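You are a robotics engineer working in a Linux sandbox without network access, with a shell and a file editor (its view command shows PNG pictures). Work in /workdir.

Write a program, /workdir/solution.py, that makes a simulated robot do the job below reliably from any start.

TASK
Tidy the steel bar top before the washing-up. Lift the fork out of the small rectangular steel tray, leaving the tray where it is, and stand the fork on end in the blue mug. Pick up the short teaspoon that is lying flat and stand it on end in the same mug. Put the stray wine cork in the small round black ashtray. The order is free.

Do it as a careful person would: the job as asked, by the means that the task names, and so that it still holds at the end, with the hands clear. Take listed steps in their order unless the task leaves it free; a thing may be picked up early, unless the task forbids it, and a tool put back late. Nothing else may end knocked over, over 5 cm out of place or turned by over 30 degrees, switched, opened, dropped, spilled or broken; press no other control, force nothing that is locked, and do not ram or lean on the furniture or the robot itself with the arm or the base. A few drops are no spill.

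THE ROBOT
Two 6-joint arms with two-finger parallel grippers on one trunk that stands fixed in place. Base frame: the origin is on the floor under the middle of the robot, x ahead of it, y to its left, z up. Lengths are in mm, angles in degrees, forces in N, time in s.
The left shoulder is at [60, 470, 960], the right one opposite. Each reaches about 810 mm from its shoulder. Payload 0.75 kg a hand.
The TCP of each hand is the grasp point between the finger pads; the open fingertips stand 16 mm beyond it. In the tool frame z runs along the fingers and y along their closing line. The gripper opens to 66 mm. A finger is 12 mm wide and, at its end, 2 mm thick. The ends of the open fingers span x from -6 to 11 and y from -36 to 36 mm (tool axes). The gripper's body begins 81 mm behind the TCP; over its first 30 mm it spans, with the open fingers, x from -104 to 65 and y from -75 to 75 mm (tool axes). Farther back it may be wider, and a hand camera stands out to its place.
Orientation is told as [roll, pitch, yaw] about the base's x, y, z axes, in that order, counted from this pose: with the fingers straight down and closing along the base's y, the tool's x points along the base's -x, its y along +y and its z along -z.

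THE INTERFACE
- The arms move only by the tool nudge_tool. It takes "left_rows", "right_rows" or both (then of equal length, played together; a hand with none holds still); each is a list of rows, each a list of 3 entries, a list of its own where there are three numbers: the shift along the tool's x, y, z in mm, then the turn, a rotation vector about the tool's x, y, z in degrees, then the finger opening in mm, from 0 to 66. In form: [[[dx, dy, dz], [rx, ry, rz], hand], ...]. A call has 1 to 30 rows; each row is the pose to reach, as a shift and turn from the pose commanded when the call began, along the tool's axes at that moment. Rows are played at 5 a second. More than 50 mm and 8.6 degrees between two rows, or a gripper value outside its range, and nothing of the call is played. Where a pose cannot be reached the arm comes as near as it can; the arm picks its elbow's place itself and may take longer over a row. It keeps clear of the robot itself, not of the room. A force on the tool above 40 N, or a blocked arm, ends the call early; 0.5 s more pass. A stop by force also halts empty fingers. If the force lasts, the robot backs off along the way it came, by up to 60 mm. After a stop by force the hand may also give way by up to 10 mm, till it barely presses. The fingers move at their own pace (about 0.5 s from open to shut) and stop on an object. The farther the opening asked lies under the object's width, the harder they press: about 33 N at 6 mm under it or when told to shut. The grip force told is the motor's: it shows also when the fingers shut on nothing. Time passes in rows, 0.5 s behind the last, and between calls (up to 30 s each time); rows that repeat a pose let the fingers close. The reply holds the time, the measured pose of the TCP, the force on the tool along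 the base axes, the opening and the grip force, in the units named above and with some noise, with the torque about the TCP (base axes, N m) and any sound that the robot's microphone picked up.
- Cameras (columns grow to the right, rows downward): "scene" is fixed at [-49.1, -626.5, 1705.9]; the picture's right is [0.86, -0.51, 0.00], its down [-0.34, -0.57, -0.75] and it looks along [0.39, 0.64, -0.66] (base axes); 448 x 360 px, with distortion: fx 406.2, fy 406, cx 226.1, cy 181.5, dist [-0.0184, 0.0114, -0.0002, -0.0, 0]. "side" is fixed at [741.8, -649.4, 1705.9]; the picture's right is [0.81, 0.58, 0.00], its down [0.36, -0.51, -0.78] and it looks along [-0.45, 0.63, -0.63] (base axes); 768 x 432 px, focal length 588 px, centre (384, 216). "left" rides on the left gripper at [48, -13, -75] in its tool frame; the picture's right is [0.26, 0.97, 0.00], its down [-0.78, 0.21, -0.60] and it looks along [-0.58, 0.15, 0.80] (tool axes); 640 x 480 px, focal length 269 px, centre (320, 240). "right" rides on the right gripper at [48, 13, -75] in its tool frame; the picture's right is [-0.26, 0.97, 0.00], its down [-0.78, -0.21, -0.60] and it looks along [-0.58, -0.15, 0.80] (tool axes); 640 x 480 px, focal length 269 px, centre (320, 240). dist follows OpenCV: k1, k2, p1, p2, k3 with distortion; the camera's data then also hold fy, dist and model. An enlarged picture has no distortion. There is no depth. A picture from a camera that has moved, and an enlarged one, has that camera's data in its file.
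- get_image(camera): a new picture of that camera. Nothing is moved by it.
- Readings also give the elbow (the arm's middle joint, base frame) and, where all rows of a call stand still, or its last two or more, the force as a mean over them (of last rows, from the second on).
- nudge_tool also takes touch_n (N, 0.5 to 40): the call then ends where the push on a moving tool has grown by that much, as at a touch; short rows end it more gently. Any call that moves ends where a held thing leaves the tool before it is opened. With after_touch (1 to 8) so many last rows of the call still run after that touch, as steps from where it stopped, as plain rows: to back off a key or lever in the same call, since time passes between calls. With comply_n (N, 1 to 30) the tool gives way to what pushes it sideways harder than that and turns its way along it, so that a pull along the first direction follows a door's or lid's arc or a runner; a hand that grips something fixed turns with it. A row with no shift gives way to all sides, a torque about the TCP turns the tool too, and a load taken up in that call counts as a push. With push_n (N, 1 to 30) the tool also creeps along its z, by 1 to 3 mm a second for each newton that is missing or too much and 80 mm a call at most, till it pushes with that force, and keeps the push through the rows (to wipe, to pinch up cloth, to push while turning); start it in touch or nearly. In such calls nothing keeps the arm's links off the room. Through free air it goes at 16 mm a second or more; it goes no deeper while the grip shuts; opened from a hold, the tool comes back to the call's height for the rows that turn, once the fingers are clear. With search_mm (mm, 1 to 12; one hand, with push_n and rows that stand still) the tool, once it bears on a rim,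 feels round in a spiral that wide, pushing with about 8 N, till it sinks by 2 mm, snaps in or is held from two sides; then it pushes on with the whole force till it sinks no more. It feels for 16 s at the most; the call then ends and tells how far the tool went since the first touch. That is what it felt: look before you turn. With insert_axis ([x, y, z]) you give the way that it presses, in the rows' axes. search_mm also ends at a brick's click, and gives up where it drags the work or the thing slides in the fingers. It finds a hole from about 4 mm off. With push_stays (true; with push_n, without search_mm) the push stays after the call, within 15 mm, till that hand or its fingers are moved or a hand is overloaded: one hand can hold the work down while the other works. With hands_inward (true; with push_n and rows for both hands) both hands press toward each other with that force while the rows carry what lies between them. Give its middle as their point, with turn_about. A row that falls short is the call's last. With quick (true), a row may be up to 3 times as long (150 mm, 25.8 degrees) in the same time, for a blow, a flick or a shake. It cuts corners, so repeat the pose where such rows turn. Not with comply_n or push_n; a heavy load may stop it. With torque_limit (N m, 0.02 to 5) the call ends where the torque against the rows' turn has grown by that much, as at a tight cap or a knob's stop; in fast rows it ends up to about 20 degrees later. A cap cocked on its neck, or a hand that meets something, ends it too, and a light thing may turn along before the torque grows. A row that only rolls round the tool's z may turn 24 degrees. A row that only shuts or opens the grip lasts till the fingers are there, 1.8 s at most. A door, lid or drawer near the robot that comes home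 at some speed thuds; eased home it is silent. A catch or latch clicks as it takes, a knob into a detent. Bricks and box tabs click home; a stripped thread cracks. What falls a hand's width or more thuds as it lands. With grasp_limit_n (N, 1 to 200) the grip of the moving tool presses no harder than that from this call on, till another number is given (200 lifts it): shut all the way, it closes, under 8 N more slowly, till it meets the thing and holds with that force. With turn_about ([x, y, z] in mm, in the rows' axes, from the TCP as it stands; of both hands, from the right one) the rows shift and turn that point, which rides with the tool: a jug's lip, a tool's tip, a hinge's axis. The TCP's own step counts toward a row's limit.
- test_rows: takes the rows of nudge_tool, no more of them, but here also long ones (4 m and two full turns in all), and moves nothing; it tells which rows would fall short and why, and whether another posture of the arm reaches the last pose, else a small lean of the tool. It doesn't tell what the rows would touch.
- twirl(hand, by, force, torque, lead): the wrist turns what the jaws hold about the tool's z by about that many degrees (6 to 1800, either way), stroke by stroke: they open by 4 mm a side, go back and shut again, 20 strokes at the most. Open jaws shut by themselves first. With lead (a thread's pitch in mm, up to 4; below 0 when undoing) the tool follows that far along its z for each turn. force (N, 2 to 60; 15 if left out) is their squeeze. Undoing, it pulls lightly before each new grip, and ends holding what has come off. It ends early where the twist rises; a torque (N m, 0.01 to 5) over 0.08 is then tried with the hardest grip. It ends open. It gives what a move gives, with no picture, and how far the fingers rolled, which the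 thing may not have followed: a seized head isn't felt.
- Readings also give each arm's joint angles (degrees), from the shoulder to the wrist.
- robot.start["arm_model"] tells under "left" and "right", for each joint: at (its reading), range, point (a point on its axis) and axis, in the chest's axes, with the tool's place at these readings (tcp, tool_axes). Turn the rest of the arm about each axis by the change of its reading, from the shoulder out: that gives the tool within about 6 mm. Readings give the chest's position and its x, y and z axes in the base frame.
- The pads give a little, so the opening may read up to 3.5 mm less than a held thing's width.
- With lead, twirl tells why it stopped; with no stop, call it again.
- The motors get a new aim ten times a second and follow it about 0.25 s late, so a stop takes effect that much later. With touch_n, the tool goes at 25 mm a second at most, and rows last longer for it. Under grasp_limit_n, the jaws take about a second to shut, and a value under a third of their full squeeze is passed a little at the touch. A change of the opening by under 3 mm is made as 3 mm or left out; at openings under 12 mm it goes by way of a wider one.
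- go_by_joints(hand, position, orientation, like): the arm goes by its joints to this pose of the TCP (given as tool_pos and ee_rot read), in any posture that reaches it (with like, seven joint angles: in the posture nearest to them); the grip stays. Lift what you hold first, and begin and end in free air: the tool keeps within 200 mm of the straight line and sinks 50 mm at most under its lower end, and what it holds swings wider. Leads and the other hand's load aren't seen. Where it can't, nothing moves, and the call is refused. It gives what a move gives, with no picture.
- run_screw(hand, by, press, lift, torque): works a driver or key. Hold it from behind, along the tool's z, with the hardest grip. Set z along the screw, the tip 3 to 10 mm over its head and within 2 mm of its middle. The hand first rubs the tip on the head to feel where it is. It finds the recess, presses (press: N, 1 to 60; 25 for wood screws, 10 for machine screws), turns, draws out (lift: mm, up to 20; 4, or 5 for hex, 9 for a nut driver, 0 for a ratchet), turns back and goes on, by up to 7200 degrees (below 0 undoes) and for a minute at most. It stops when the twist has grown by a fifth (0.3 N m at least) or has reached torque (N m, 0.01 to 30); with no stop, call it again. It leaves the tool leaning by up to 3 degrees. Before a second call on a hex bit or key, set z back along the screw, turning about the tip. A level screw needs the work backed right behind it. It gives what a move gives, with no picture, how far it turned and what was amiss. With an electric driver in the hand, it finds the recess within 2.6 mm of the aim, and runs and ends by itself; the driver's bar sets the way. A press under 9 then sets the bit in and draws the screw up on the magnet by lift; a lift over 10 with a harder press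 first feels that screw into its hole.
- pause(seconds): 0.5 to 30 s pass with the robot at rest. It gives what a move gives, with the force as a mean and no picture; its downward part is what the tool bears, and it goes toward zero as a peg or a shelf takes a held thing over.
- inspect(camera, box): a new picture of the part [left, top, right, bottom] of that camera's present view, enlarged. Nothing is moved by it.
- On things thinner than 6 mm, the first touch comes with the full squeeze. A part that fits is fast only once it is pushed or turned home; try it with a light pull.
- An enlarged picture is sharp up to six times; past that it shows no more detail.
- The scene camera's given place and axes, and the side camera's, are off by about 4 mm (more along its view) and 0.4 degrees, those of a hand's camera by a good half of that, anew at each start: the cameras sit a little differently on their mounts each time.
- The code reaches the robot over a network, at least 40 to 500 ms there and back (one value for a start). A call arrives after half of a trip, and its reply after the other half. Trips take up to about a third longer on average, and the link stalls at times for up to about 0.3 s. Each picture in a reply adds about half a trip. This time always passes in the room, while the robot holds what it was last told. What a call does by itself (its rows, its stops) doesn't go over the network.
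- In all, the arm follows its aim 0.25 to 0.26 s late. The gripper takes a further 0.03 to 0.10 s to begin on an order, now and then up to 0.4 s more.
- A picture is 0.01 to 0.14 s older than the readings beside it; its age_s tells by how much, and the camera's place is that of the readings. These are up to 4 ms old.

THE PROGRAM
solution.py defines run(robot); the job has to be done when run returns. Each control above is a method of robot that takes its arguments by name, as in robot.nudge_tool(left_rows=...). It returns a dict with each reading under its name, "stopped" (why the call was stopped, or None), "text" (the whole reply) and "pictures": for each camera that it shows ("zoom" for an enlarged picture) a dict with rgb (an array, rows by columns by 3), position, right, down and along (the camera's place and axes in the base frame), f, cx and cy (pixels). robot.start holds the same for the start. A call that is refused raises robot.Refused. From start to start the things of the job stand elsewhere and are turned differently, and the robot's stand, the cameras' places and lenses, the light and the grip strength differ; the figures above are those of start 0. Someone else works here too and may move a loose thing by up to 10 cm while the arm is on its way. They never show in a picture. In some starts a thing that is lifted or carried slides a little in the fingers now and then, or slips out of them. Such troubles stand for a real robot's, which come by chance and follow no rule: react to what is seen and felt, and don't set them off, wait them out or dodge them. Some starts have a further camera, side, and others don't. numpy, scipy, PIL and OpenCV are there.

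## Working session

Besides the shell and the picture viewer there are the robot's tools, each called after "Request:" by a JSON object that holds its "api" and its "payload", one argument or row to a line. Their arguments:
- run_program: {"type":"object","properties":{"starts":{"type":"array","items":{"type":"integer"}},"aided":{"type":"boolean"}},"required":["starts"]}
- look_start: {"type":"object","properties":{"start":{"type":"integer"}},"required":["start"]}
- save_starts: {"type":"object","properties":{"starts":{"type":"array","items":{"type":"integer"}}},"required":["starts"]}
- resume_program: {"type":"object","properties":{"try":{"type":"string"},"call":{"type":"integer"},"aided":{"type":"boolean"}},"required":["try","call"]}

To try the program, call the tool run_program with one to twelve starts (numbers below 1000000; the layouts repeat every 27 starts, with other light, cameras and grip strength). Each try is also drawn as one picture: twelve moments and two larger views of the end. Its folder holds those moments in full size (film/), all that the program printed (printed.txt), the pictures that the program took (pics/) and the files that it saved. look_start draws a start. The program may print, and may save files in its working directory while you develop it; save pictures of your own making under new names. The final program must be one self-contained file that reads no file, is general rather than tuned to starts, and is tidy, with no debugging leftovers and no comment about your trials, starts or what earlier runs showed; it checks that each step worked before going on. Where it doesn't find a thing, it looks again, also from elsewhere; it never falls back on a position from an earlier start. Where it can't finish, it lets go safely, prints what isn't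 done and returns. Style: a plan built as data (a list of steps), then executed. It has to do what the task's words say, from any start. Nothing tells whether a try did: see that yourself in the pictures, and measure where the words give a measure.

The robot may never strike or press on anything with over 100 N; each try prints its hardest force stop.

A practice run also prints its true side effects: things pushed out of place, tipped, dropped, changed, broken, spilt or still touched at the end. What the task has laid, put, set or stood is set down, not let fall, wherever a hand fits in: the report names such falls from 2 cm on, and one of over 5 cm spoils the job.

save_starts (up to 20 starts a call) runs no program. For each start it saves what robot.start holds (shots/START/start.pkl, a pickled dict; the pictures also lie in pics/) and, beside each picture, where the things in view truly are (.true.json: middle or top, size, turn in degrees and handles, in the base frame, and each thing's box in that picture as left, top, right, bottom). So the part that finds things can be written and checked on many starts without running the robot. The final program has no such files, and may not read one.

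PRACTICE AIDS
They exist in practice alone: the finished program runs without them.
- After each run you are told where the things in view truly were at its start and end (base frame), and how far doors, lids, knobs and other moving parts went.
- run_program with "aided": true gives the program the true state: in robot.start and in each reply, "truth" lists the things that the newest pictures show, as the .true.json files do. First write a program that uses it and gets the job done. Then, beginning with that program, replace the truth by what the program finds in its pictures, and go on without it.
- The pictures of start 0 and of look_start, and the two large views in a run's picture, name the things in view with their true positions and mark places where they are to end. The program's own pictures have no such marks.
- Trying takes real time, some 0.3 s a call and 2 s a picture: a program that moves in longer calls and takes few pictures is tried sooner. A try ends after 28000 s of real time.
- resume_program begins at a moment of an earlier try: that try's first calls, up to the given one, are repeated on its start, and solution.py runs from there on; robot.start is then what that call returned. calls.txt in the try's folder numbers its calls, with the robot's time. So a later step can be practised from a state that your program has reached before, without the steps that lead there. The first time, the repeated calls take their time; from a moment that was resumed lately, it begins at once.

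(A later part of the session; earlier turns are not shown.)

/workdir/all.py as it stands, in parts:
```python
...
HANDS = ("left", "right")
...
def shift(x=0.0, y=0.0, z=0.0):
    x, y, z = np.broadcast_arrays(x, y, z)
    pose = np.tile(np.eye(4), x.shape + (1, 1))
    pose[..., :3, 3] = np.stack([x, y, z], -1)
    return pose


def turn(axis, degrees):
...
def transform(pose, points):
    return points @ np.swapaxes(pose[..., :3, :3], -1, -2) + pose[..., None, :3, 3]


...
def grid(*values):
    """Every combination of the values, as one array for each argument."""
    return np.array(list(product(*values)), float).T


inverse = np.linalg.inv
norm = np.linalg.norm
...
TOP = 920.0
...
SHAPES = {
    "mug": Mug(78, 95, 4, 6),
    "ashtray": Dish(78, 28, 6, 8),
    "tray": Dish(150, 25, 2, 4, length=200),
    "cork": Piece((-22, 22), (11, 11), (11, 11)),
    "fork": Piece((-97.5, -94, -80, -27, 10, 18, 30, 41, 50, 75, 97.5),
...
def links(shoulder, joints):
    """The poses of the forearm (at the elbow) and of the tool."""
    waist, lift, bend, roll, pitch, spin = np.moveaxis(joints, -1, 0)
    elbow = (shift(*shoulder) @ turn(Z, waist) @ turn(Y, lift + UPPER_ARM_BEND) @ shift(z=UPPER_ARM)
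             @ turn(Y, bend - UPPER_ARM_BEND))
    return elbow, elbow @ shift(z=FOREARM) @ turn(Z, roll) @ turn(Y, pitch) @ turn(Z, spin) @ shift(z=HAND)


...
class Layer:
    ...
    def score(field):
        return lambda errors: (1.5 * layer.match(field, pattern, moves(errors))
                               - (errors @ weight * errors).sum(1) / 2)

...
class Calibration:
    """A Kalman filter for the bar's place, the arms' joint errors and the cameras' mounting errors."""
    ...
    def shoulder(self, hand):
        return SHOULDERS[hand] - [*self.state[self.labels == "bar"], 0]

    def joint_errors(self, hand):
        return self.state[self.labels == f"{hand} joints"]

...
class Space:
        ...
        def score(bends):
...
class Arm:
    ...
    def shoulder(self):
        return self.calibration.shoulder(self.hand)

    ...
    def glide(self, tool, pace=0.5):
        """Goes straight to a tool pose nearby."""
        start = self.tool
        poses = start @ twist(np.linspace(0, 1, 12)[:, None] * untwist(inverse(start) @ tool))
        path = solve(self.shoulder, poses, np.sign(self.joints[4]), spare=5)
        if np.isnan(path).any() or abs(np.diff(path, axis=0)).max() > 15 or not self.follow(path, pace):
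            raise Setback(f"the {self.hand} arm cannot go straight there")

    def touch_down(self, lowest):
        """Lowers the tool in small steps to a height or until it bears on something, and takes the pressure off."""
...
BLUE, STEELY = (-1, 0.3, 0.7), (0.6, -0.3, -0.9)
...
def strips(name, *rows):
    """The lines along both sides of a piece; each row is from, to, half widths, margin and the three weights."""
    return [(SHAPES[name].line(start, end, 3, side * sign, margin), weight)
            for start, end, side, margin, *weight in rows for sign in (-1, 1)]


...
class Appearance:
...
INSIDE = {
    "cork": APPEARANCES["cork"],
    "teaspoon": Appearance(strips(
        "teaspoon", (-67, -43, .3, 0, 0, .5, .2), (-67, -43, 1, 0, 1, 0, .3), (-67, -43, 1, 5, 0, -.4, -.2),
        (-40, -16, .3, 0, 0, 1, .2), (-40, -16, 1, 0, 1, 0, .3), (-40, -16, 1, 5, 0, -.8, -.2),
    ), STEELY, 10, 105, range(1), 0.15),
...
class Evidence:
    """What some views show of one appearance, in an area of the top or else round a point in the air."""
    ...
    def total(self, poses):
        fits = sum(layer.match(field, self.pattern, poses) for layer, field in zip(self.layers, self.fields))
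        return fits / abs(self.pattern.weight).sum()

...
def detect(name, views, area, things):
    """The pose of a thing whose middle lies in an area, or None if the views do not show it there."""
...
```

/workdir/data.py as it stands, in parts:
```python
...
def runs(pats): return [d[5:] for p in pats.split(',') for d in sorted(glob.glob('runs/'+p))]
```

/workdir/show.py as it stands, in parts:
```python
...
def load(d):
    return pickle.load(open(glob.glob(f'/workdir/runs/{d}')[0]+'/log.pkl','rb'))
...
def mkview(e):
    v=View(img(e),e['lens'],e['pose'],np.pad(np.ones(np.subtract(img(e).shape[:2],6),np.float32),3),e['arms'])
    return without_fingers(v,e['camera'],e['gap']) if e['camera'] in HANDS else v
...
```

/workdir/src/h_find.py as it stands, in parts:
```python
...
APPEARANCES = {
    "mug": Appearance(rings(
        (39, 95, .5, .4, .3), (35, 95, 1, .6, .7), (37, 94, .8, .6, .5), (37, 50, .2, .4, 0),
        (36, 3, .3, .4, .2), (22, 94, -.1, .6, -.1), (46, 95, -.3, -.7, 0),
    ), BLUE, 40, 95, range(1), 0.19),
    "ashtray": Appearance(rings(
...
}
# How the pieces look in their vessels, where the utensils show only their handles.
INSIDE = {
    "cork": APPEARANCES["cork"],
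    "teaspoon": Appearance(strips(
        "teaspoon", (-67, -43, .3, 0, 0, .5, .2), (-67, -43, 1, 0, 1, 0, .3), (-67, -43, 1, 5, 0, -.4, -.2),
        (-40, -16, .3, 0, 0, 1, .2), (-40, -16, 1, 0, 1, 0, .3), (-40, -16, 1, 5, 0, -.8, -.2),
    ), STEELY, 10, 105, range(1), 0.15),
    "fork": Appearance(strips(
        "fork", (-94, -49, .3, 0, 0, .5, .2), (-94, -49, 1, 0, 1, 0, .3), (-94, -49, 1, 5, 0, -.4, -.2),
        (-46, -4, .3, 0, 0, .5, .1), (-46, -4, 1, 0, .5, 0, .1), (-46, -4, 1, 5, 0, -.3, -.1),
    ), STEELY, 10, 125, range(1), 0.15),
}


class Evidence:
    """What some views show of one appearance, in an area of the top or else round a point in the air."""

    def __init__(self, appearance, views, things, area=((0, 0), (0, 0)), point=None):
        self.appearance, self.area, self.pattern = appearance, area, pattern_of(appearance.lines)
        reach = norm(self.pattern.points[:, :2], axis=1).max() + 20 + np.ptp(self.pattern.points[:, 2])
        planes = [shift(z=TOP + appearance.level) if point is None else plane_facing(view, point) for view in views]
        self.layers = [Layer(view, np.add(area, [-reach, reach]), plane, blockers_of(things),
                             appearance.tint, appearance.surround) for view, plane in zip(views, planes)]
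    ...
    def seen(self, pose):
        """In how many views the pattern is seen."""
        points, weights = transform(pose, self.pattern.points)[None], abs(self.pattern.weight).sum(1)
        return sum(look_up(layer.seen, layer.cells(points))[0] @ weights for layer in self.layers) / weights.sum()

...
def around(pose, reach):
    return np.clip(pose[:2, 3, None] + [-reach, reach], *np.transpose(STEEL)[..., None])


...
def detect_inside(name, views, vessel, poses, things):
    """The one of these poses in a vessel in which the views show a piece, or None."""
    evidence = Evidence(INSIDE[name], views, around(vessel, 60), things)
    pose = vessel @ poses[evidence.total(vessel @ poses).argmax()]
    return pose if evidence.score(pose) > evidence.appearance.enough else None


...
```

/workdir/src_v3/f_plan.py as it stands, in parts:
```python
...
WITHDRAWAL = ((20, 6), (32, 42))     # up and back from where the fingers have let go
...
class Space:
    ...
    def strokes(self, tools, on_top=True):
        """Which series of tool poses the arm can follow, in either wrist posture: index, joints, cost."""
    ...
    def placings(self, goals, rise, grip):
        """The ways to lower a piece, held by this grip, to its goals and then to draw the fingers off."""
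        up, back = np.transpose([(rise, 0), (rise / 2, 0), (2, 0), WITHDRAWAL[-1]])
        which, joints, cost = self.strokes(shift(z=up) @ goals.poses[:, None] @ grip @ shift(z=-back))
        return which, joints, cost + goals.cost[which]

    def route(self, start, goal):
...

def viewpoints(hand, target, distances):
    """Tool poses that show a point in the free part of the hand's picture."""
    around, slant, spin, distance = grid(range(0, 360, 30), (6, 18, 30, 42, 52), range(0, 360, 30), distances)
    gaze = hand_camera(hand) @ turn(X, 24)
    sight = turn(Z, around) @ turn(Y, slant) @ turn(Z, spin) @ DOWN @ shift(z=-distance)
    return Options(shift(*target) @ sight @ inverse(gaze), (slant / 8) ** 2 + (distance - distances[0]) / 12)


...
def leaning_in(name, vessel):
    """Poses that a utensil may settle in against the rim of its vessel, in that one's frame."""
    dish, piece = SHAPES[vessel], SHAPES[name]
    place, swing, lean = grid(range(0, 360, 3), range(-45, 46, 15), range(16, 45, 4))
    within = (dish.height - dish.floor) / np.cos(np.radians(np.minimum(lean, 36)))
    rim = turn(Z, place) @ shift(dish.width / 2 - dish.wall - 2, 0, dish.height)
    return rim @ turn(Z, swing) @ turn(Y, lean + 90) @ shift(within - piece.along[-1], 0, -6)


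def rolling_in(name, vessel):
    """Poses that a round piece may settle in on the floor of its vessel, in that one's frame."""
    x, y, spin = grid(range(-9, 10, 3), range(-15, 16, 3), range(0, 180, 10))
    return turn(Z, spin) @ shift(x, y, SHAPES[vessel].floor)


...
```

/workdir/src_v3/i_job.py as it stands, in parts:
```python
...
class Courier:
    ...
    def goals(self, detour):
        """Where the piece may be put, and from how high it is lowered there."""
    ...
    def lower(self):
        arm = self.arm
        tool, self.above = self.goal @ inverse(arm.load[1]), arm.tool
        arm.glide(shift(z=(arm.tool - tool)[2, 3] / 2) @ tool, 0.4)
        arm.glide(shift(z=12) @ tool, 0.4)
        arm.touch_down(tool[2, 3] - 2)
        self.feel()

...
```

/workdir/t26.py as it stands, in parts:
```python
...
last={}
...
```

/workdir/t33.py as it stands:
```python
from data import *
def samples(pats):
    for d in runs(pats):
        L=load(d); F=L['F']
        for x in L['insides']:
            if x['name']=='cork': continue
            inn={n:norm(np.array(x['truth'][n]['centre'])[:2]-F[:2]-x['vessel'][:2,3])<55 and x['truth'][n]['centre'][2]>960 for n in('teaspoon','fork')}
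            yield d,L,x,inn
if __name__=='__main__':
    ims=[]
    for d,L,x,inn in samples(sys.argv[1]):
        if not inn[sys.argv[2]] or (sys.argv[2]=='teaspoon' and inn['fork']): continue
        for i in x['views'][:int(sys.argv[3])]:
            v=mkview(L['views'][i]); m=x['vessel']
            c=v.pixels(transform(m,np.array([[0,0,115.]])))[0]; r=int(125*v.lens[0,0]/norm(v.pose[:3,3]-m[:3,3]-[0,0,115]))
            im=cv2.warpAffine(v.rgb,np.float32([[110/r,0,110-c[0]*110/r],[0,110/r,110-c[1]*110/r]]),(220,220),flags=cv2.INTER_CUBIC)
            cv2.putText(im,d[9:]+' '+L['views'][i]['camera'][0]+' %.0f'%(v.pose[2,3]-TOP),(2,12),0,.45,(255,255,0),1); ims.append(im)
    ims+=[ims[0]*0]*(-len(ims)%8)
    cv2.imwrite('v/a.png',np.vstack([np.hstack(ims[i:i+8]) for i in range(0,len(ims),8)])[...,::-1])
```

View /workdir/v/a.png

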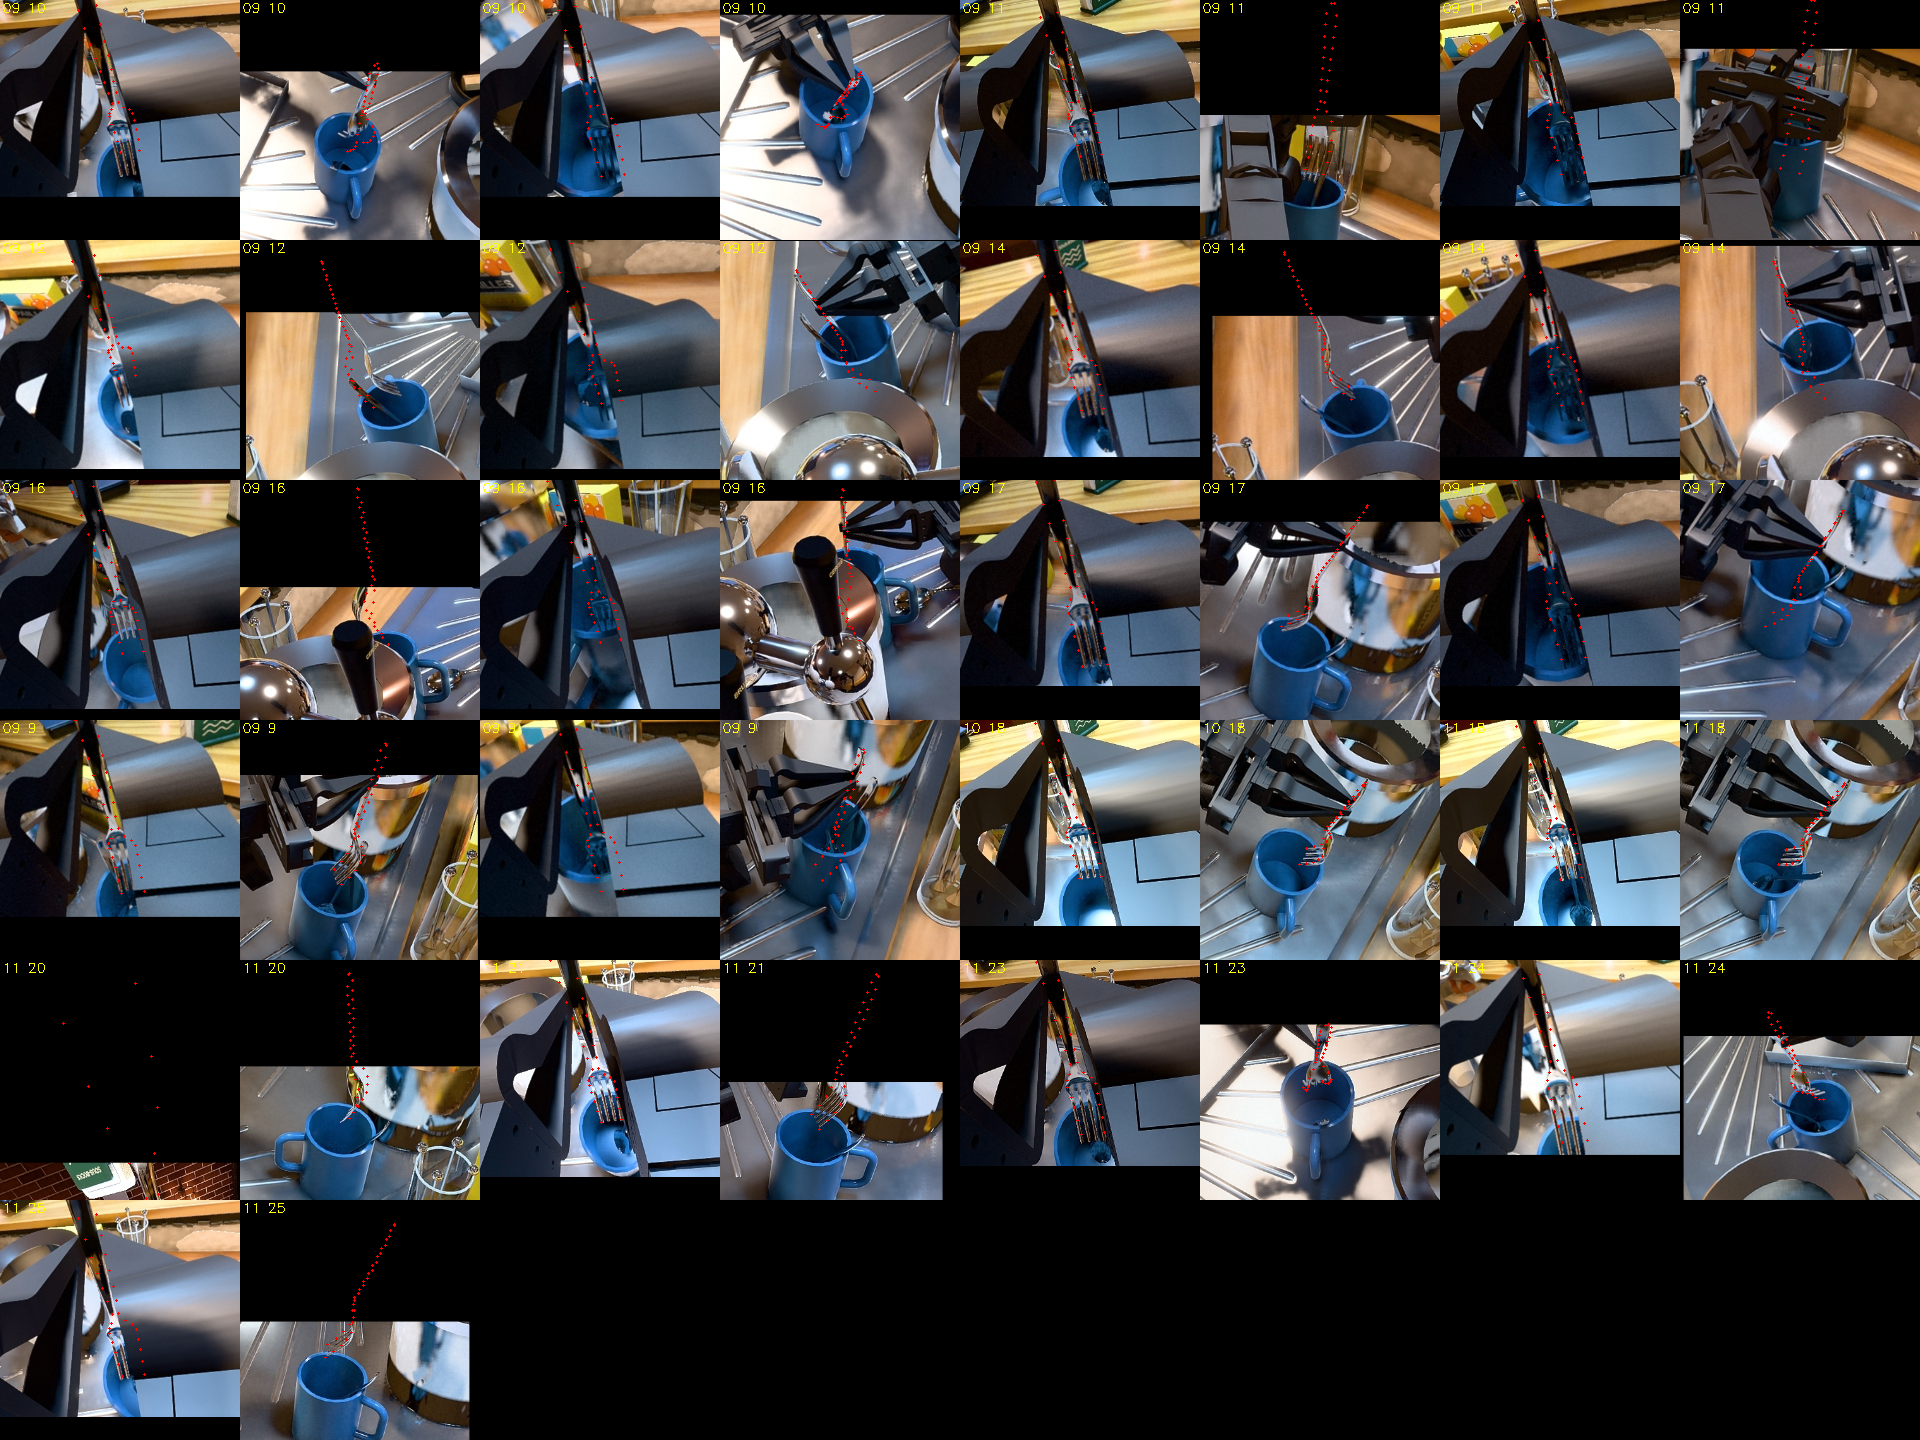

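```bash
cd /workdir && cat > t40.py <<'E'
from data import *
# time course of the in-hand turn, from the true centre and tilt
for d in runs(sys.argv[1]):
    L=load(d); F=L['F']-[2,1.3,0]; cal=Calibration(); cal.state=L['calls'][-1]['state']
    for key,cs in groupby(enumerate(L['calls']),key=lambda ic:tuple((h,l[0]) for h,l in (ic[1]['load'] or {}).items() if l)):
        if not key or key[0][1]=='cork': continue
        h,n=key[0]; out=[]; first=None
        for i,c in cs:
            if c['steps'] is None or n not in c['truth'] or c['phase'].startswith('release'): continue
            tool=links(cal.shoulder(h),own(h,c['reply'][h+'_joint angles'])+cal.joint_errors(h))[1]; ld=c['load'][h][1]
            a=np.arange(-40,40,.5); pin=shift(z=8); P=tool@pin@turn(Y,a)@inverse(pin)@ld; tr=c['truth'][n]
            e=abs(np.degrees(np.arccos(P[:,2,2]))-tr['tilt'])+abs(a)*1e-3; k=e.argmin()
            p=transform(inverse(tool@ld),np.array([tr['centre']])-F)[0]
            out.append((c['phase'][0],round(tr['tilt']),a[k]*np.sign(-ld[0,0]),p))
        if len(out)<3: continue
        out=[o for j,o in enumerate(out) if o[0]!='l' or (j+1<len(out) and out[j-1][0]!='l') or j==len(out)-1]
        print(d[1:3],d[9:],n[:2],h[0],' '.join(f'{o[0]}{o[1]}:{o[2]:+.0f}({o[3][0]:.0f},{o[3][2]:.0f})' for o in out))
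E
python t40.py '009*,010*,011*'
```

```text
09 10 te l t2:-2(4,1) c2:-1(5,-1) l3:+3(5,-1) l2:-2(5,2)
09 10 te l t3:-3(0,5) r3:+3(-1,5) r3:+3(0,5) r4:+4(0,5) r5:+6(-0,4) c33:+4(2,6) c82:-0(3,7) l82:-0(3,7) l82:-0(2,8)
09 10 fo r t2:+2(2,7) c85:+2(4,8) l84:+2(4,8) l82:+0(4,12)
09 11 te r t1:-0(3,5) c82:-0(8,3) l81:-1(7,3) l81:-2(8,4)
09 11 fo r t1:-0(-0,9) c81:-0(5,6) l82:+0(5,7) l83:-2(6,9)
09 12 te r t2:+3(-1,6) c82:+0(0,5) l82:-0(1,4) l82:-0(-0,5)
09 12 fo r t0:-0(1,10) c80:-1(2,10) l80:-2(2,11) l77:-6(1,15)
09 13 te r t6:-6(-1,4) c73:-0(3,4) l73:-0(4,4) l74:-0(4,4)
09 14 te r t2:-0(4,6) c1:-0(3,6) l1:-0(3,6) l1:-2(3,6)
09 14 te r t8:+8(1,8) c21:+4(1,8) c83:+1(-1,7) l82:-0(-2,6) l83:+1(-2,6)
09 14 fo r t1:+2(-1,12) c91:+1(-4,11) l91:+1(-3,10) l91:-1(-6,11)
09 15 te r t1:+0(-1,7) c47:+4(-1,7) c82:-0(-2,6) l83:+0(-1,6) l82:+0(-2,5)
09 16 te r t3:-3(-0,8) a10:+8(-1,8) a7:+9(-2,7) a9:+2(-4,6) t21:+13(11,5) t21:+13(12,23) t21:+13(12,24) t21:+13(11,26) t21:+14(11,26) t13:+6(70,15)
09 16 fo r t0:-0(1,11) c66:+2(-1,8) c103:+3(-2,9) l103:+2(0,9) l102:+2(-0,8)
09 17 te l t1:-2(-4,3) c0:+0(-3,4) l0:+0(-3,4) l0:+0(-3,4)
09 17 te r t9:-9(1,8) c49:+16(1,6) c91:+1(-1,6) l91:+1(0,8) l91:+1(-0,7)
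09 17 fo r t1:-0(-0,10) c82:+0(1,11) l82:+0(1,11) l82:-0(1,11)
09 9 te r t7:-7(1,1) c61:+10(3,3) c91:+1(7,7) l90:+1(6,7) l90:-0(7,7)
09 9 fo r t1:+0(0,7) c91:+1(5,9) l91:+1(3,10) l89:-1(4,12)
10 18 fo r t0:+0(-1,13) c90:+8(-1,2) l91:+8(-1,2) l91:+8(-2,2)
10 19 te l t6:+6(2,9) c41:-7(1,10) c82:+0(2,10) l82:+0(1,11) l82:-0(3,12)
11 18 te r t5:-4(2,8) c81:-0(3,6) l83:+0(-1,5) l82:-0(-1,5)
11 18 fo r t0:+0(-1,11) c37:+1(-2,12) c89:+7(-3,3) l89:+7(-3,3) l78:-3(-4,11)
11 19 te l t5:-5(4,8) c44:-6(4,7) c90:-0(5,8) l90:-0(5,8) l91:+1(6,9)
11 20 te r t4:-4(1,5) c90:-0(4,5) l91:+0(4,6) l91:+0(3,6)
11 20 fo r t0:+0(0,9) c68:-0(-0,8) c100:+0(3,10) l100:-0(4,10) l98:-2(3,13)
11 21 te l t22:-22(-1,9) c22:-22(-1,9) c84:+2(-2,8) l84:+2(-3,8) l86:+3(-3,9)
11 21 fo r t0:+0(-3,8) c83:+2(-4,6) l84:+2(-3,5) l82:-0(-5,7)
11 22 te r t4:+4(1,5) c82:-0(5,5) l82:-0(5,5) l81:-1(4,6)
11 23 te l t1:-0(1,2) c0:-0(1,3) l1:+1(0,4) l2:+2(1,4)
11 23 te r t2:+2(1,8) c44:-5(-1,6) c90:-0(-1,7) l90:+0(-1,6) l90:+0(-0,6)
11 23 fo r t1:-2(-2,9) c53:+2(-6,8) c82:+0(-1,10) l82:+0(-3,10) l80:-2(-2,13)
11 24 te l t1:+1(-4,3) c2:-2(-2,3) l1:-1(-1,2) l1:+0(-0,2)
11 24 te l t0:-0(-1,5) c82:-0(0,4) l83:+1(0,4) l83:+1(-0,4)
11 24 fo r t0:+0(-0,12) c54:+0(1,10) c82:+0(-0,10) l82:+0(-1,9) l80:-2(-1,12)
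11 25 te r t6:+6(-3,9) c81:-1(-4,4) l82:-0(-4,4) l83:-0(-5,3)
11 25 fo r t0:+0(-2,13) c82:-0(-3,9) l82:+0(-4,10) l78:-4(-6,12)
11 26 te l t1:-0(0,5) c1:-0(1,5) l1:+1(1,5) l1:-0(1,4)
11 26 te l t1:-0(1,5) c82:+0(4,4) l82:+0(4,5) l82:+0(3,5)
11 26 fo r t0:+0(-0,9) r26:+14(-1,9) r3:-4(-3,8)
```

```bash
cd /workdir && cat > t37.py <<'E'
from t33 import *
name=sys.argv[2]
def family(name,radii,swings,leans,step):
    dish,piece=SHAPES['mug'],SHAPES[name]
    place,inset,swing,lean=grid(range(0,360,step),radii,swings,leans)
    within=(dish.height-dish.floor)/np.cos(np.radians(np.minimum(lean,36)))
    rim=turn(Z,place)@shift(dish.width/2-dish.wall-inset,0,dish.height)
    P=rim@turn(Z,swing)@turn(Y,lean+90)@shift(within-piece.along[-1],0,-6)
    foot=(P@shift(piece.along[-1],0,6))[:,:2,3]
    return P[norm(foot,axis=1)<52]
FAM={'old':family(name,[2],range(-45,46,15),range(16,45,4),3),'fine':family(name,[2,14,26],range(-48,49,12),range(8,45,4),3)}
print({k:len(v) for k,v in FAM.items()})
if name=='fork': AS={'init':INSIDE['fork'],
 'outer':Appearance(strips('fork',(-94,-40,1,0,1,0,0),(-94,-40,1,5,-.3,0,0),(-94,-40,.3,0,0,.3,0)),STEELY,10,135,range(1),.15),
 'o2':Appearance(strips('fork',(-94,-22,1,0,1,0,.3),(-94,-22,1,5,-.3,-.3,-.1),(-94,-22,.3,0,0,.5,0)),STEELY,10,135,range(1),.15)}
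else: AS={'init':INSIDE[name],'tuned':Appearance(strips('teaspoon',*[(*r,*w) for r,w in zip([(-67,-43,.3,0),(-67,-43,1,0),(-67,-43,1,5),(-40,-16,.3,0),(-40,-16,1,0),(-40,-16,1,5)],[[.4,.7,0],[.5,.2,0],[-.1,-.2,-.3],[.7,1,.3],[.5,.3,.2],[-.3,-.3,0]])]),STEELY,10,105,range(1),.1)}
def one(d):
    out=[]; prev=None
    for d,L,x,inn in samples(d):
        if name=='teaspoon' and inn['fork']: continue
        ids=[i for i in x['views'] if L['views'][i]['camera']!='side']; sets=[ids]
        if prev and prev[0]==inn: sets.append(prev[1][:1]+ids)
        prev=inn,ids
        for ids in sets:
            r={}
            for k,A in AS.items():
                E=Evidence(A,[mkview(L['views'][i]) for i in ids],x['things'],point=x['vessel'][:3,3]+[0,0,A.level])
                for f,P in FAM.items():
                    P=x['vessel']@P; P=P[E.total(P).argmax()]; tc=np.array(x['truth'][name]['centre'])-L['F']+[2,1.3,0]
                    r[k,f]=(E.score(P),norm((P@shift(0,0,8))[:2,3]-tc[:2]))
            out.append((d[9:],len(ids),inn[name],inn['teaspoon'],r))
    return out
R=sum(Pool(2).map(one,runs(sys.argv[1])),[])
for k in R[0][4]:
  for n in (2,3):
    print(k,n,'pos',' '.join('%.2f(%.0f)'%r[4][k] for r in sorted((r for r in R if r[1]==n and r[2]),key=lambda r:r[4][k][0])))
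    print('     neg',' '.join('%.2f'%r[4][k][0] for r in sorted((r for r in R if r[1]==n and not r[2]),key=lambda r:-r[4][k][0])[:10]))
E
time python t37.py '010*,011*' fork; python t37.py '010*,011*' teaspoon
```

```text
{'old': 6240, 'fine': 26400}
('init', 'old') 2 pos 0.10(1) 0.11(41) 0.11(40) 0.16(15) 0.16(9) 0.17(3) 0.18(14) 0.19(12) 0.25(5) 0.30(1) 0.31(4) 0.34(4)
     neg 0.14 0.12 0.12 0.12 0.11 0.11 0.11 0.11 0.11 0.10
('init', 'old') 3 pos 0.12(29) 0.16(1) 0.18(14) 0.21(14) 0.31(5) 0.37(4)
     neg 0.15 0.14 0.13 0.13 0.12 0.12 0.11 0.11 0.10 0.10
('init', 'fine') 2 pos 0.11(4) 0.15(12) 0.15(38) 0.17(3) 0.17(3) 0.19(8) 0.20(13) 0.21(8) 0.25(14) 0.30(1) 0.32(4) 0.32(3)
     neg 0.18 0.17 0.15 0.14 0.12 0.12 0.12 0.11 0.11 0.11
('init', 'fine') 3 pos 0.14(12) 0.16(1) 0.23(7) 0.24(3) 0.31(1) 0.34(3)
     neg 0.16 0.15 0.14 0.13 0.12 0.12 0.12 0.12 0.10 0.10
('outer', 'old') 2 pos 0.13(5) 0.13(9) 0.15(31) 0.16(31) 0.18(15) 0.19(6) 0.20(15) 0.20(15) 0.27(5) 0.34(5) 0.36(1) 0.40(4)
     neg 0.17 0.17 0.15 0.15 0.15 0.15 0.15 0.14 0.14 0.13
('outer', 'old') 3 pos 0.18(14) 0.18(1) 0.18(31) 0.23(14) 0.37(5) 0.42(4)
     neg 0.15 0.14 0.14 0.13 0.11 0.11 0.11 0.10 0.09 0.08
('outer', 'fine') 2 pos 0.15(40) 0.16(37) 0.17(10) 0.19(8) 0.21(8) 0.22(8) 0.22(8) 0.22(12) 0.31(14) 0.32(1) 0.36(1) 0.36(1)
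     neg 0.28 0.26 0.21 0.21 0.19 0.19 0.19 0.17 0.17 0.16
('outer', 'fine') 3 pos 0.17(30) 0.18(1) 0.24(7) 0.27(5) 0.35(13) 0.39(1)
     neg 0.20 0.18 0.16 0.16 0.16 0.14 0.13 0.12 0.12 0.11
('o2', 'old') 2 pos 0.10(1) 0.11(38) 0.11(38) 0.15(15) 0.16(9) 0.16(15) 0.16(14) 0.17(6) 0.26(5) 0.30(1) 0.31(4) 0.35(4)
     neg 0.15 0.12 0.11 0.11 0.11 0.11 0.11 0.11 0.10 0.10
('o2', 'old') 3 pos 0.14(38) 0.15(1) 0.16(14) 0.19(14) 0.32(5) 0.37(4)
     neg 0.14 0.14 0.14 0.14 0.12 0.12 0.12 0.11 0.10 0.09
('o2', 'fine') 2 pos 0.11(23) 0.11(38) 0.15(6) 0.16(12) 0.16(3) 0.17(7) 0.19(3) 0.21(8) 0.28(14) 0.30(1) 0.31(3) 0.32(1)
     neg 0.19 0.19 0.16 0.15 0.13 0.12 0.12 0.12 0.12 0.12
('o2', 'fine') 3 pos 0.14(30) 0.15(11) 0.23(3) 0.23(8) 0.31(4) 0.34(3)
     neg 0.16 0.15 0.15 0.15 0.14 0.13 0.13 0.13 0.11 0.10
{'old': 6240, 'fine': 26400}
('init', 'old') 2 pos 0.11(18) 0.14(19) 0.14(18) 0.14(3) 0.17(5) 0.17(3) 0.18(3) 0.18(4) 0.19(7) 0.19(6) 0.19(6) 0.19(6) 0.20(4) 0.20(3) 0.20(2) 0.20(4) 0.22(5) 0.22(2) 0.22(6) 0.23(3)
     neg 0.09 0.08 0.08 0.08 0.07 0.07 0.07 0.06 0.06 0.05
('init', 'old') 3 pos 0.18(3) 0.21(5) 0.21(3) 0.23(3) 0.24(4) 0.26(6) 0.26(2) 0.26(6) 0.28(6) 0.28(3)
     neg 
('init', 'fine') 2 pos 0.11(19) 0.14(17) 0.14(3) 0.15(17) 0.17(3) 0.18(4) 0.18(3) 0.18(4) 0.19(6) 0.19(9) 0.19(3) 0.19(6) 0.19(4) 0.20(5) 0.20(2) 0.21(3) 0.22(2) 0.22(5) 0.23(4) 0.23(3)
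     neg 0.09 0.08 0.08 0.08 0.08 0.08 0.07 0.07 0.06 0.06
('init', 'fine') 3 pos 0.19(7) 0.21(3) 0.21(5) 0.23(3) 0.24(2) 0.26(4) 0.26(4) 0.26(2) 0.28(2) 0.29(6)
     neg 
('tuned', 'old') 2 pos 0.09(13) 0.10(10) 0.11(15) 0.13(6) 0.15(6) 0.16(7) 0.16(4) 0.16(4) 0.17(2) 0.18(6) 0.18(2) 0.18(5) 0.19(4) 0.19(4) 0.20(3) 0.21(4) 0.21(6) 0.21(6) 0.21(2) 0.23(3)
     neg 0.06 0.05 0.05 0.04 0.04 0.04 0.04 0.03 0.03 0.03
('tuned', 'old') 3 pos 0.15(4) 0.18(5) 0.22(6) 0.22(3) 0.24(4) 0.25(2) 0.26(2) 0.27(6) 0.27(4) 0.30(3)
     neg 
('tuned', 'fine') 2 pos 0.09(17) 0.10(10) 0.12(17) 0.13(6) 0.15(6) 0.16(6) 0.16(4) 0.16(4) 0.17(2) 0.18(6) 0.18(2) 0.18(5) 0.19(4) 0.19(4) 0.21(3) 0.21(5) 0.21(4) 0.21(2) 0.21(5) 0.23(3)
     neg 0.07 0.06 0.06 0.06 0.05 0.05 0.05 0.04 0.04 0.04
('tuned', 'fine') 3 pos 0.15(4) 0.18(5) 0.22(5) 0.23(5) 0.24(2) 0.25(2) 0.26(2) 0.27(6) 0.27(4) 0.29(3)
     neg 
real	2m30.474s
user	3m27.898s
sys	0m54.430s
```

```bash
cd /workdir && python - <<'E'
p='src/h_find.py'; s=open(p).read()
a=s.index('# How the pieces look in their vessels'); b=s.index('class Evidence')
s=s[:a]+'''# How the pieces look in their vessels, where the utensils show only their handles.
INSIDE = {
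    "cork": replace(APPEARANCES["cork"], level=19, enough=0.15),
    "teaspoon": Appearance(strips(
        "teaspoon", (-67, -43, .3, 0, 0, .5, .2), (-67, -43, 1, 0, 1, 0, .3), (-67, -43, 1, 5, 0, -.4, -.2),
        (-40, -16, .3, 0, 0, 1, .2), (-40, -16, 1, 0, 1, 0, .3), (-40, -16, 1, 5, 0, -.8, -.2),
    ), STEELY, 10, 105, range(1), 0.12),
    "fork": Appearance(strips(
        "fork", (-94, -49, .3, 0, 0, .5, .2), (-94, -49, 1, 0, 1, 0, .3), (-94, -49, 1, 5, 0, -.4, -.2),
        (-46, -4, .3, 0, 0, .5, .1), (-46, -4, 1, 0, .5, 0, .1), (-46, -4, 1, 5, 0, -.3, -.1),
    ), STEELY, 10, 125, range(1), 0.14),
}


'''+s[b:]
s=s.replace('''    evidence = Evidence(INSIDE[name], views, around(vessel, 60), things)
    pose = vessel @ poses[evidence.total(vessel @ poses).argmax()]
''','''    evidence = Evidence(INSIDE[name], views, things, point=vessel[:3, 3] + [0, 0, INSIDE[name].level])
    totals = np.concatenate([evidence.total(vessel @ part) for part in np.array_split(poses, 12)])
    pose = vessel @ poses[totals.argmax()]
''')
open(p,'w').write(s)

p='src/f_plan.py'; s=open(p).read()
s=s.replace('''    """Poses that a utensil may settle in against the rim of its vessel, in that one's frame."""
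    dish, piece = SHAPES[vessel], SHAPES[name]
    place, swing, lean = grid(range(0, 360, 3), range(-45, 46, 15), range(16, 45, 4))
    within = (dish.height - dish.floor) / np.cos(np.radians(np.minimum(lean, 36)))
    rim = turn(Z, place) @ shift(dish.width / 2 - dish.wall - 2, 0, dish.height)
''','''    """Poses that a utensil may settle in, against the rim or another utensil, in the frame of its vessel."""
    dish, piece = SHAPES[vessel], SHAPES[name]
    place, inset, swing, lean = grid(range(0, 360, 3), (2, 20), range(-45, 46, 15), range(12, 45, 4))
    within = (dish.height - dish.floor) / np.cos(np.radians(np.minimum(lean, 36)))
    rim = turn(Z, place) @ shift(dish.width / 2 - dish.wall - inset, 0, dish.height)
''')
s=s.replace('''        up, back = np.transpose([(rise, 0), (rise / 2, 0), (2, 0), WITHDRAWAL[-1]])
        which, joints, cost = self.strokes(shift(z=up) @ goals.poses[:, None] @ grip @ shift(z=-back))
        return which, joints, cost + goals.cost[which]
''','''        up, back = WITHDRAWAL[-1]
        tools = [short_of(goals.poses, height) @ grip for height in (rise, rise / 2, 2)]
        tools.append(shift(z=up) @ goals.poses @ grip @ shift(z=-back))
        which, joints, cost = self.strokes(np.stack(tools, 1))
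        return which, joints, cost + goals.cost[which]
''')
s=s.replace('''def viewpoints(hand''','''def short_of(goal, height):
    """A piece's pose on its way down; a leaning one comes aslant, so that its head enters in the middle."""
    way = goal[..., :3, 0] * goal[..., 2:3, 0] + [0, 0, 1]
    return shift(*np.moveaxis(height * way / way[..., 2:], -1, 0)) @ goal


def viewpoints(hand''')
open(p,'w').write(s)

p='src/i_job.py'; s=open(p).read()
s=s.replace('''        tool, self.above = self.goal @ inverse(arm.load[1]), arm.tool
        arm.glide(shift(z=(arm.tool - tool)[2, 3] / 2) @ tool, 0.4)
        arm.glide(shift(z=12) @ tool, 0.4)
        arm.touch_down(tool[2, 3] - 2)
''','''        grip, self.above = inverse(arm.load[1]), arm.tool
        level = (self.goal @ grip)[2, 3]
        for height in ((arm.tool[2, 3] - level) / 2, 12):
            arm.glide(short_of(self.goal, height) @ grip, 0.4)
        arm.touch_down(level - 2)
''')
open(p,'w').write(s)
E
cat > t41.py <<'E'
from data import *
P0=rolling_in('cork','ashtray')
def sc(views,vessel,things):
    E=Evidence(INSIDE['cork'],views,things,point=vessel[:3,3]+[0,0,19]); P=vessel@P0; p=P[E.total(P).argmax()]; return E.score(p),E.seen(p)
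def one(d):
    L=load(d); V=L['views']; pos=[]; neg=[]
    for x in L['insides']:
        if x['name']=='cork':
            pos.append(sc([mkview(V[i]) for i in x['views'] if V[i]['camera']!='side'],x['vessel'],x['things'])[0])
    x=[x for x in L['detects'] if x['name']=='ashtray' and x['phase']=='survey'][0]
    for i in x['views']:
        if V[i]['camera'] in HANDS:
            s,n=sc([mkview(V[i])],x['result'],x['things'])
            if n>.7: neg.append(s)
    return pos,neg
R=Pool(2).map(one,runs('010*,011*'))
print(np.sort(sum((r[0] for r in R),[])).round(2).tolist()); print(np.sort(sum((r[1] for r in R),[])).round(2).tolist())
E
python t41.py; cat dry.py
```

```text
[0.18000000715255737, 0.2199999988079071, 0.23999999463558197, 0.25, 0.25, 0.27000001072883606, 0.27000001072883606, 0.27000001072883606, 0.2800000011920929, 0.2800000011920929, 0.28999999165534973]
[-0.05999999865889549, -0.05999999865889549, -0.05000000074505806, -0.05000000074505806, -0.019999999552965164, -0.019999999552965164, -0.0, 0.019999999552965164, 0.029999999329447746, 0.029999999329447746, 0.05000000074505806, 0.05999999865889549, 0.09000000357627869, 0.09000000357627869, 0.09000000357627869, 0.10000000149011612, 0.10999999940395355, 0.10999999940395355]
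"""kinematic dry run: dry.py FROM TO  (seed>=27 jitters the layout)"""
from show import *
from multiprocessing import Pool
import io,contextlib,lib
cv2.setNumThreads(1); G=lib.__dict__
def one(seed):
    rng=np.random.default_rng(seed); i=seed%27; F,th=layout(i); F=F-[2,1.3,0]
    class R: pass
    R.start=pickle.load(open(f'shots/{i}/start.pkl','rb')); T={}
    th['mug']=shift(2,1.3)@th['mug']
    for k in SHAPES:
        p=np.r_[th[k][:2,3],heading(th[k])]+(rng.normal(size=3)*[2,2,1.5] if seed>=27 else 0); T[k]=resting_poses(k,p[None],T)[0]
    if seed>=54:
        k=['cork','teaspoon','teaspoon'][rng.integers(3)]
        for _ in range(200):
            a=rng.uniform(0,6.3); p=shift(*rng.uniform(50,100)*np.r_[np.cos(a),np.sin(a)])@T[k]; b=carry(p,SHAPES[k].balls())
            if (room_distance(b[:,:3],{n:q for n,q in T.items() if n!=k})-b[:,3]).min()>15 and (b[:,:2]>np.min(STEEL,1)+10).all(): T[k]=p; break
    st=dict(rows=0,minc=99,routes=0,ev=[]); off=rng.normal(size=2)*3*(seed>=27)
    def find_bar(s): s.calibration.state[:2]=F[:2]+off; s.calibration.fits['bar']=3; s.things['mug']=T['mug']; st['W']=s
    def play(s,steps): s.readings=np.array(steps[-1]); st['rows']+=len(steps); s.gap=s.gap if s.load else s.opening
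    def grip(s,o): s.opening=o; s.gap=o or (20 if s.tool[2,3]>0 and st['piece']=='cork' else 7)
    def touch(s,low): s.glide(shift(z=-7 if not s.load else -12)@s.tool)
    def snap(s,arm): s.calibration.fits[arm.hand]+=1; return s.view(arm.hand,s.whole[arm.hand]).__class__(None,None,arm.tool@hand_camera(arm.hand),None,None)
    def spot(s,name,views,area): s.things[name]=T[name]; return True
    def inside(name,views,ves,poses,things):
        g=st['goal']; P=ves@poses
        if name=='cork': return g
        return P[(norm(P[:,:3,0]-(g[:3,0]*[3,3,1]+rng.normal(size=3)*.1),axis=1)).argmin()]
    Workplace.find_bar=find_bar; Arm.play=play; Arm.grip=grip; Arm.touch_down=touch; Workplace.snap=snap; Workplace.overview=lambda s:[]; Workplace.glance=lambda s,a,n:[s.snap(a)]; Workplace.spot=spot
    G['detect_again']=lambda n,v,p,t:p; G['detect_inside']=inside
    if not hasattr(Courier,'_t'): Courier._t,Courier._r,Space._route=Courier.take,Courier.release,Space.route
    def take(s): st['piece']=s.errand.piece; st['ev'].append(s.errand.piece[0]+s.arm.hand[0]+'*'*s.detour); s._t()
    def release(s): st['goal']=s.goal; T[s.errand.piece]=s.goal; s._r()
    def route(s,a,b):
        j=s._route(a,b); c=s.clearance(j); st['routes']+=1; st['minc']=min(st['minc'],c.min()); st['flips']=st.get('flips',0)+(np.diff(np.sign(j[:,4]))!=0).sum()
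        if s.load is not None: st['hi']=max(st.get('hi',0),transform(links(s.shoulder,j)[1],s.load[:,:3])[...,2].mean(1).max()-TOP)
        return j
    Courier.take=take; Courier.release=release; Space.route=route
    out=io.StringIO(); t0=time.time()
    with contextlib.redirect_stdout(out): run(R)
    from collections import Counter
    return f"{seed} {' '.join(st['ev'])} rows {st['rows']} minc {st['minc']:.0f} hi {st.get('hi',0):.0f} flips {st.get('flips')} {time.time()-t0:.0f}s {dict(Counter(out.getvalue().splitlines())) or ''}"
if __name__=='__main__':
    for l in Pool(2).imap(one,range(int(sys.argv[1]),int(sys.argv[2]))): print(l,flush=True)
```

```bash
cd /workdir && cat > t42.py <<'E'
from data import *
def one(d):
    L=load(d); V=L['views']; out=[]; F=L['F']-[2,1.3,0]
    for e in V:
        if not(e['camera'] in HANDS and e['load'] and e['phase'].startswith('lower')): continue
        ves='ashtray' if e['load'][0]=='cork' else 'mug'
        ids=[e['n']]+[k for k in (e['n']+1,) if k<len(V) and V[k]['camera'] not in HANDS and V[k]['phase']==e['phase']]
        views=[mkview(V[i]) for i in ids]; P=e['things'][ves]; oth={k:p for k,p in e['things'].items() if k!=ves and p[2,3]<TOP+30}
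        E=Evidence(APPEARANCES[ves],views,oth,around(P,110)); p=detect(ves,views,around(P,110),oth)
        out.append(f"{d[9:]}{e['load'][0][0]} {E.score(P):.2f}/{E.seen(P):.1f} "+('-' if p is None else f'{norm((p-P)[:2,3]):.0f}mm'))
    return ' | '.join(out)
print('\n'.join(Pool(2).map(one,runs('009*'))))
E
python t42.py; cat t26.py; for r in 008 009 010 011; do for d in runs/${r}*; do python - <<E
import pickle,numpy as np
L=pickle.load(open('$d/log.pkl','rb')); last={}
for i,c in enumerate(L['calls']):
    for k,t in c['truth'].items():
        p=np.array(t['centre'])
        held=[l[0] for l in (c.get('load') or {}).values() if l]
        if k in last and np.linalg.norm((p-last[k])[:2])>25 and abs(p[2]-last[k][2])<8 and k not in held and p[2]<975 and not str(c['phase']).startswith(('pick','put','place')): print('$d',i,c['phase'],k,(p-last[k]).round())
        last[k]=p
E
done; done
```

```text
10c 0.20/0.7 - | 10t 0.27/0.6 1mm | 10f 0.25/0.5 1mm
11c 0.33/1.0 1mm | 11t 0.08/0.2 - | 11f 0.05/0.1 -
12c 0.30/0.7 1mm | 12t 0.19/0.4 3mm | 12f 0.26/0.7 2mm
13c 0.20/0.8 - | 13t 0.22/0.5 3mm
14c 0.22/0.7 2mm | 14t 0.18/0.4 4mm | 14f 0.26/0.7 3mm
15c 0.27/1.0 2mm | 15t 0.02/0.0 -
16c 0.23/0.9 5mm | 16f 0.14/0.2 -
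17c 0.28/0.9 - | 17t 0.26/0.6 1mm | 17f 0.25/0.6 1mm
9c 0.18/0.7 - | 9t 0.23/0.4 2mm | 9f 0.24/0.5 3mm
from data import *
L=load(sys.argv[1]); F=L['F']
last={}
for i,c in enumerate(L['calls']):
    for n in sys.argv[2:]:
        t=c['truth'].get(n)
        if t and (n not in last or norm(np.subtract(t['centre'],last[n]['centre']))>1.5): print(i+1,c['phase'],n,np.array(t['centre'])-F,t['yaw'],t['tilt']); last[n]=t
runs/009_start10 59 approach teaspoon teaspoon [45. 82.  0.]
runs/009_start11 25 approach cork cork [-57.  53.   0.]
runs/009_start13 26 approach cork cork [-41. -31.   0.]
runs/009_start9 61 approach teaspoon teaspoon [74. 12.  0.]
runs/011_start21 78 take teaspoon teaspoon [42. 73.  0.]
```

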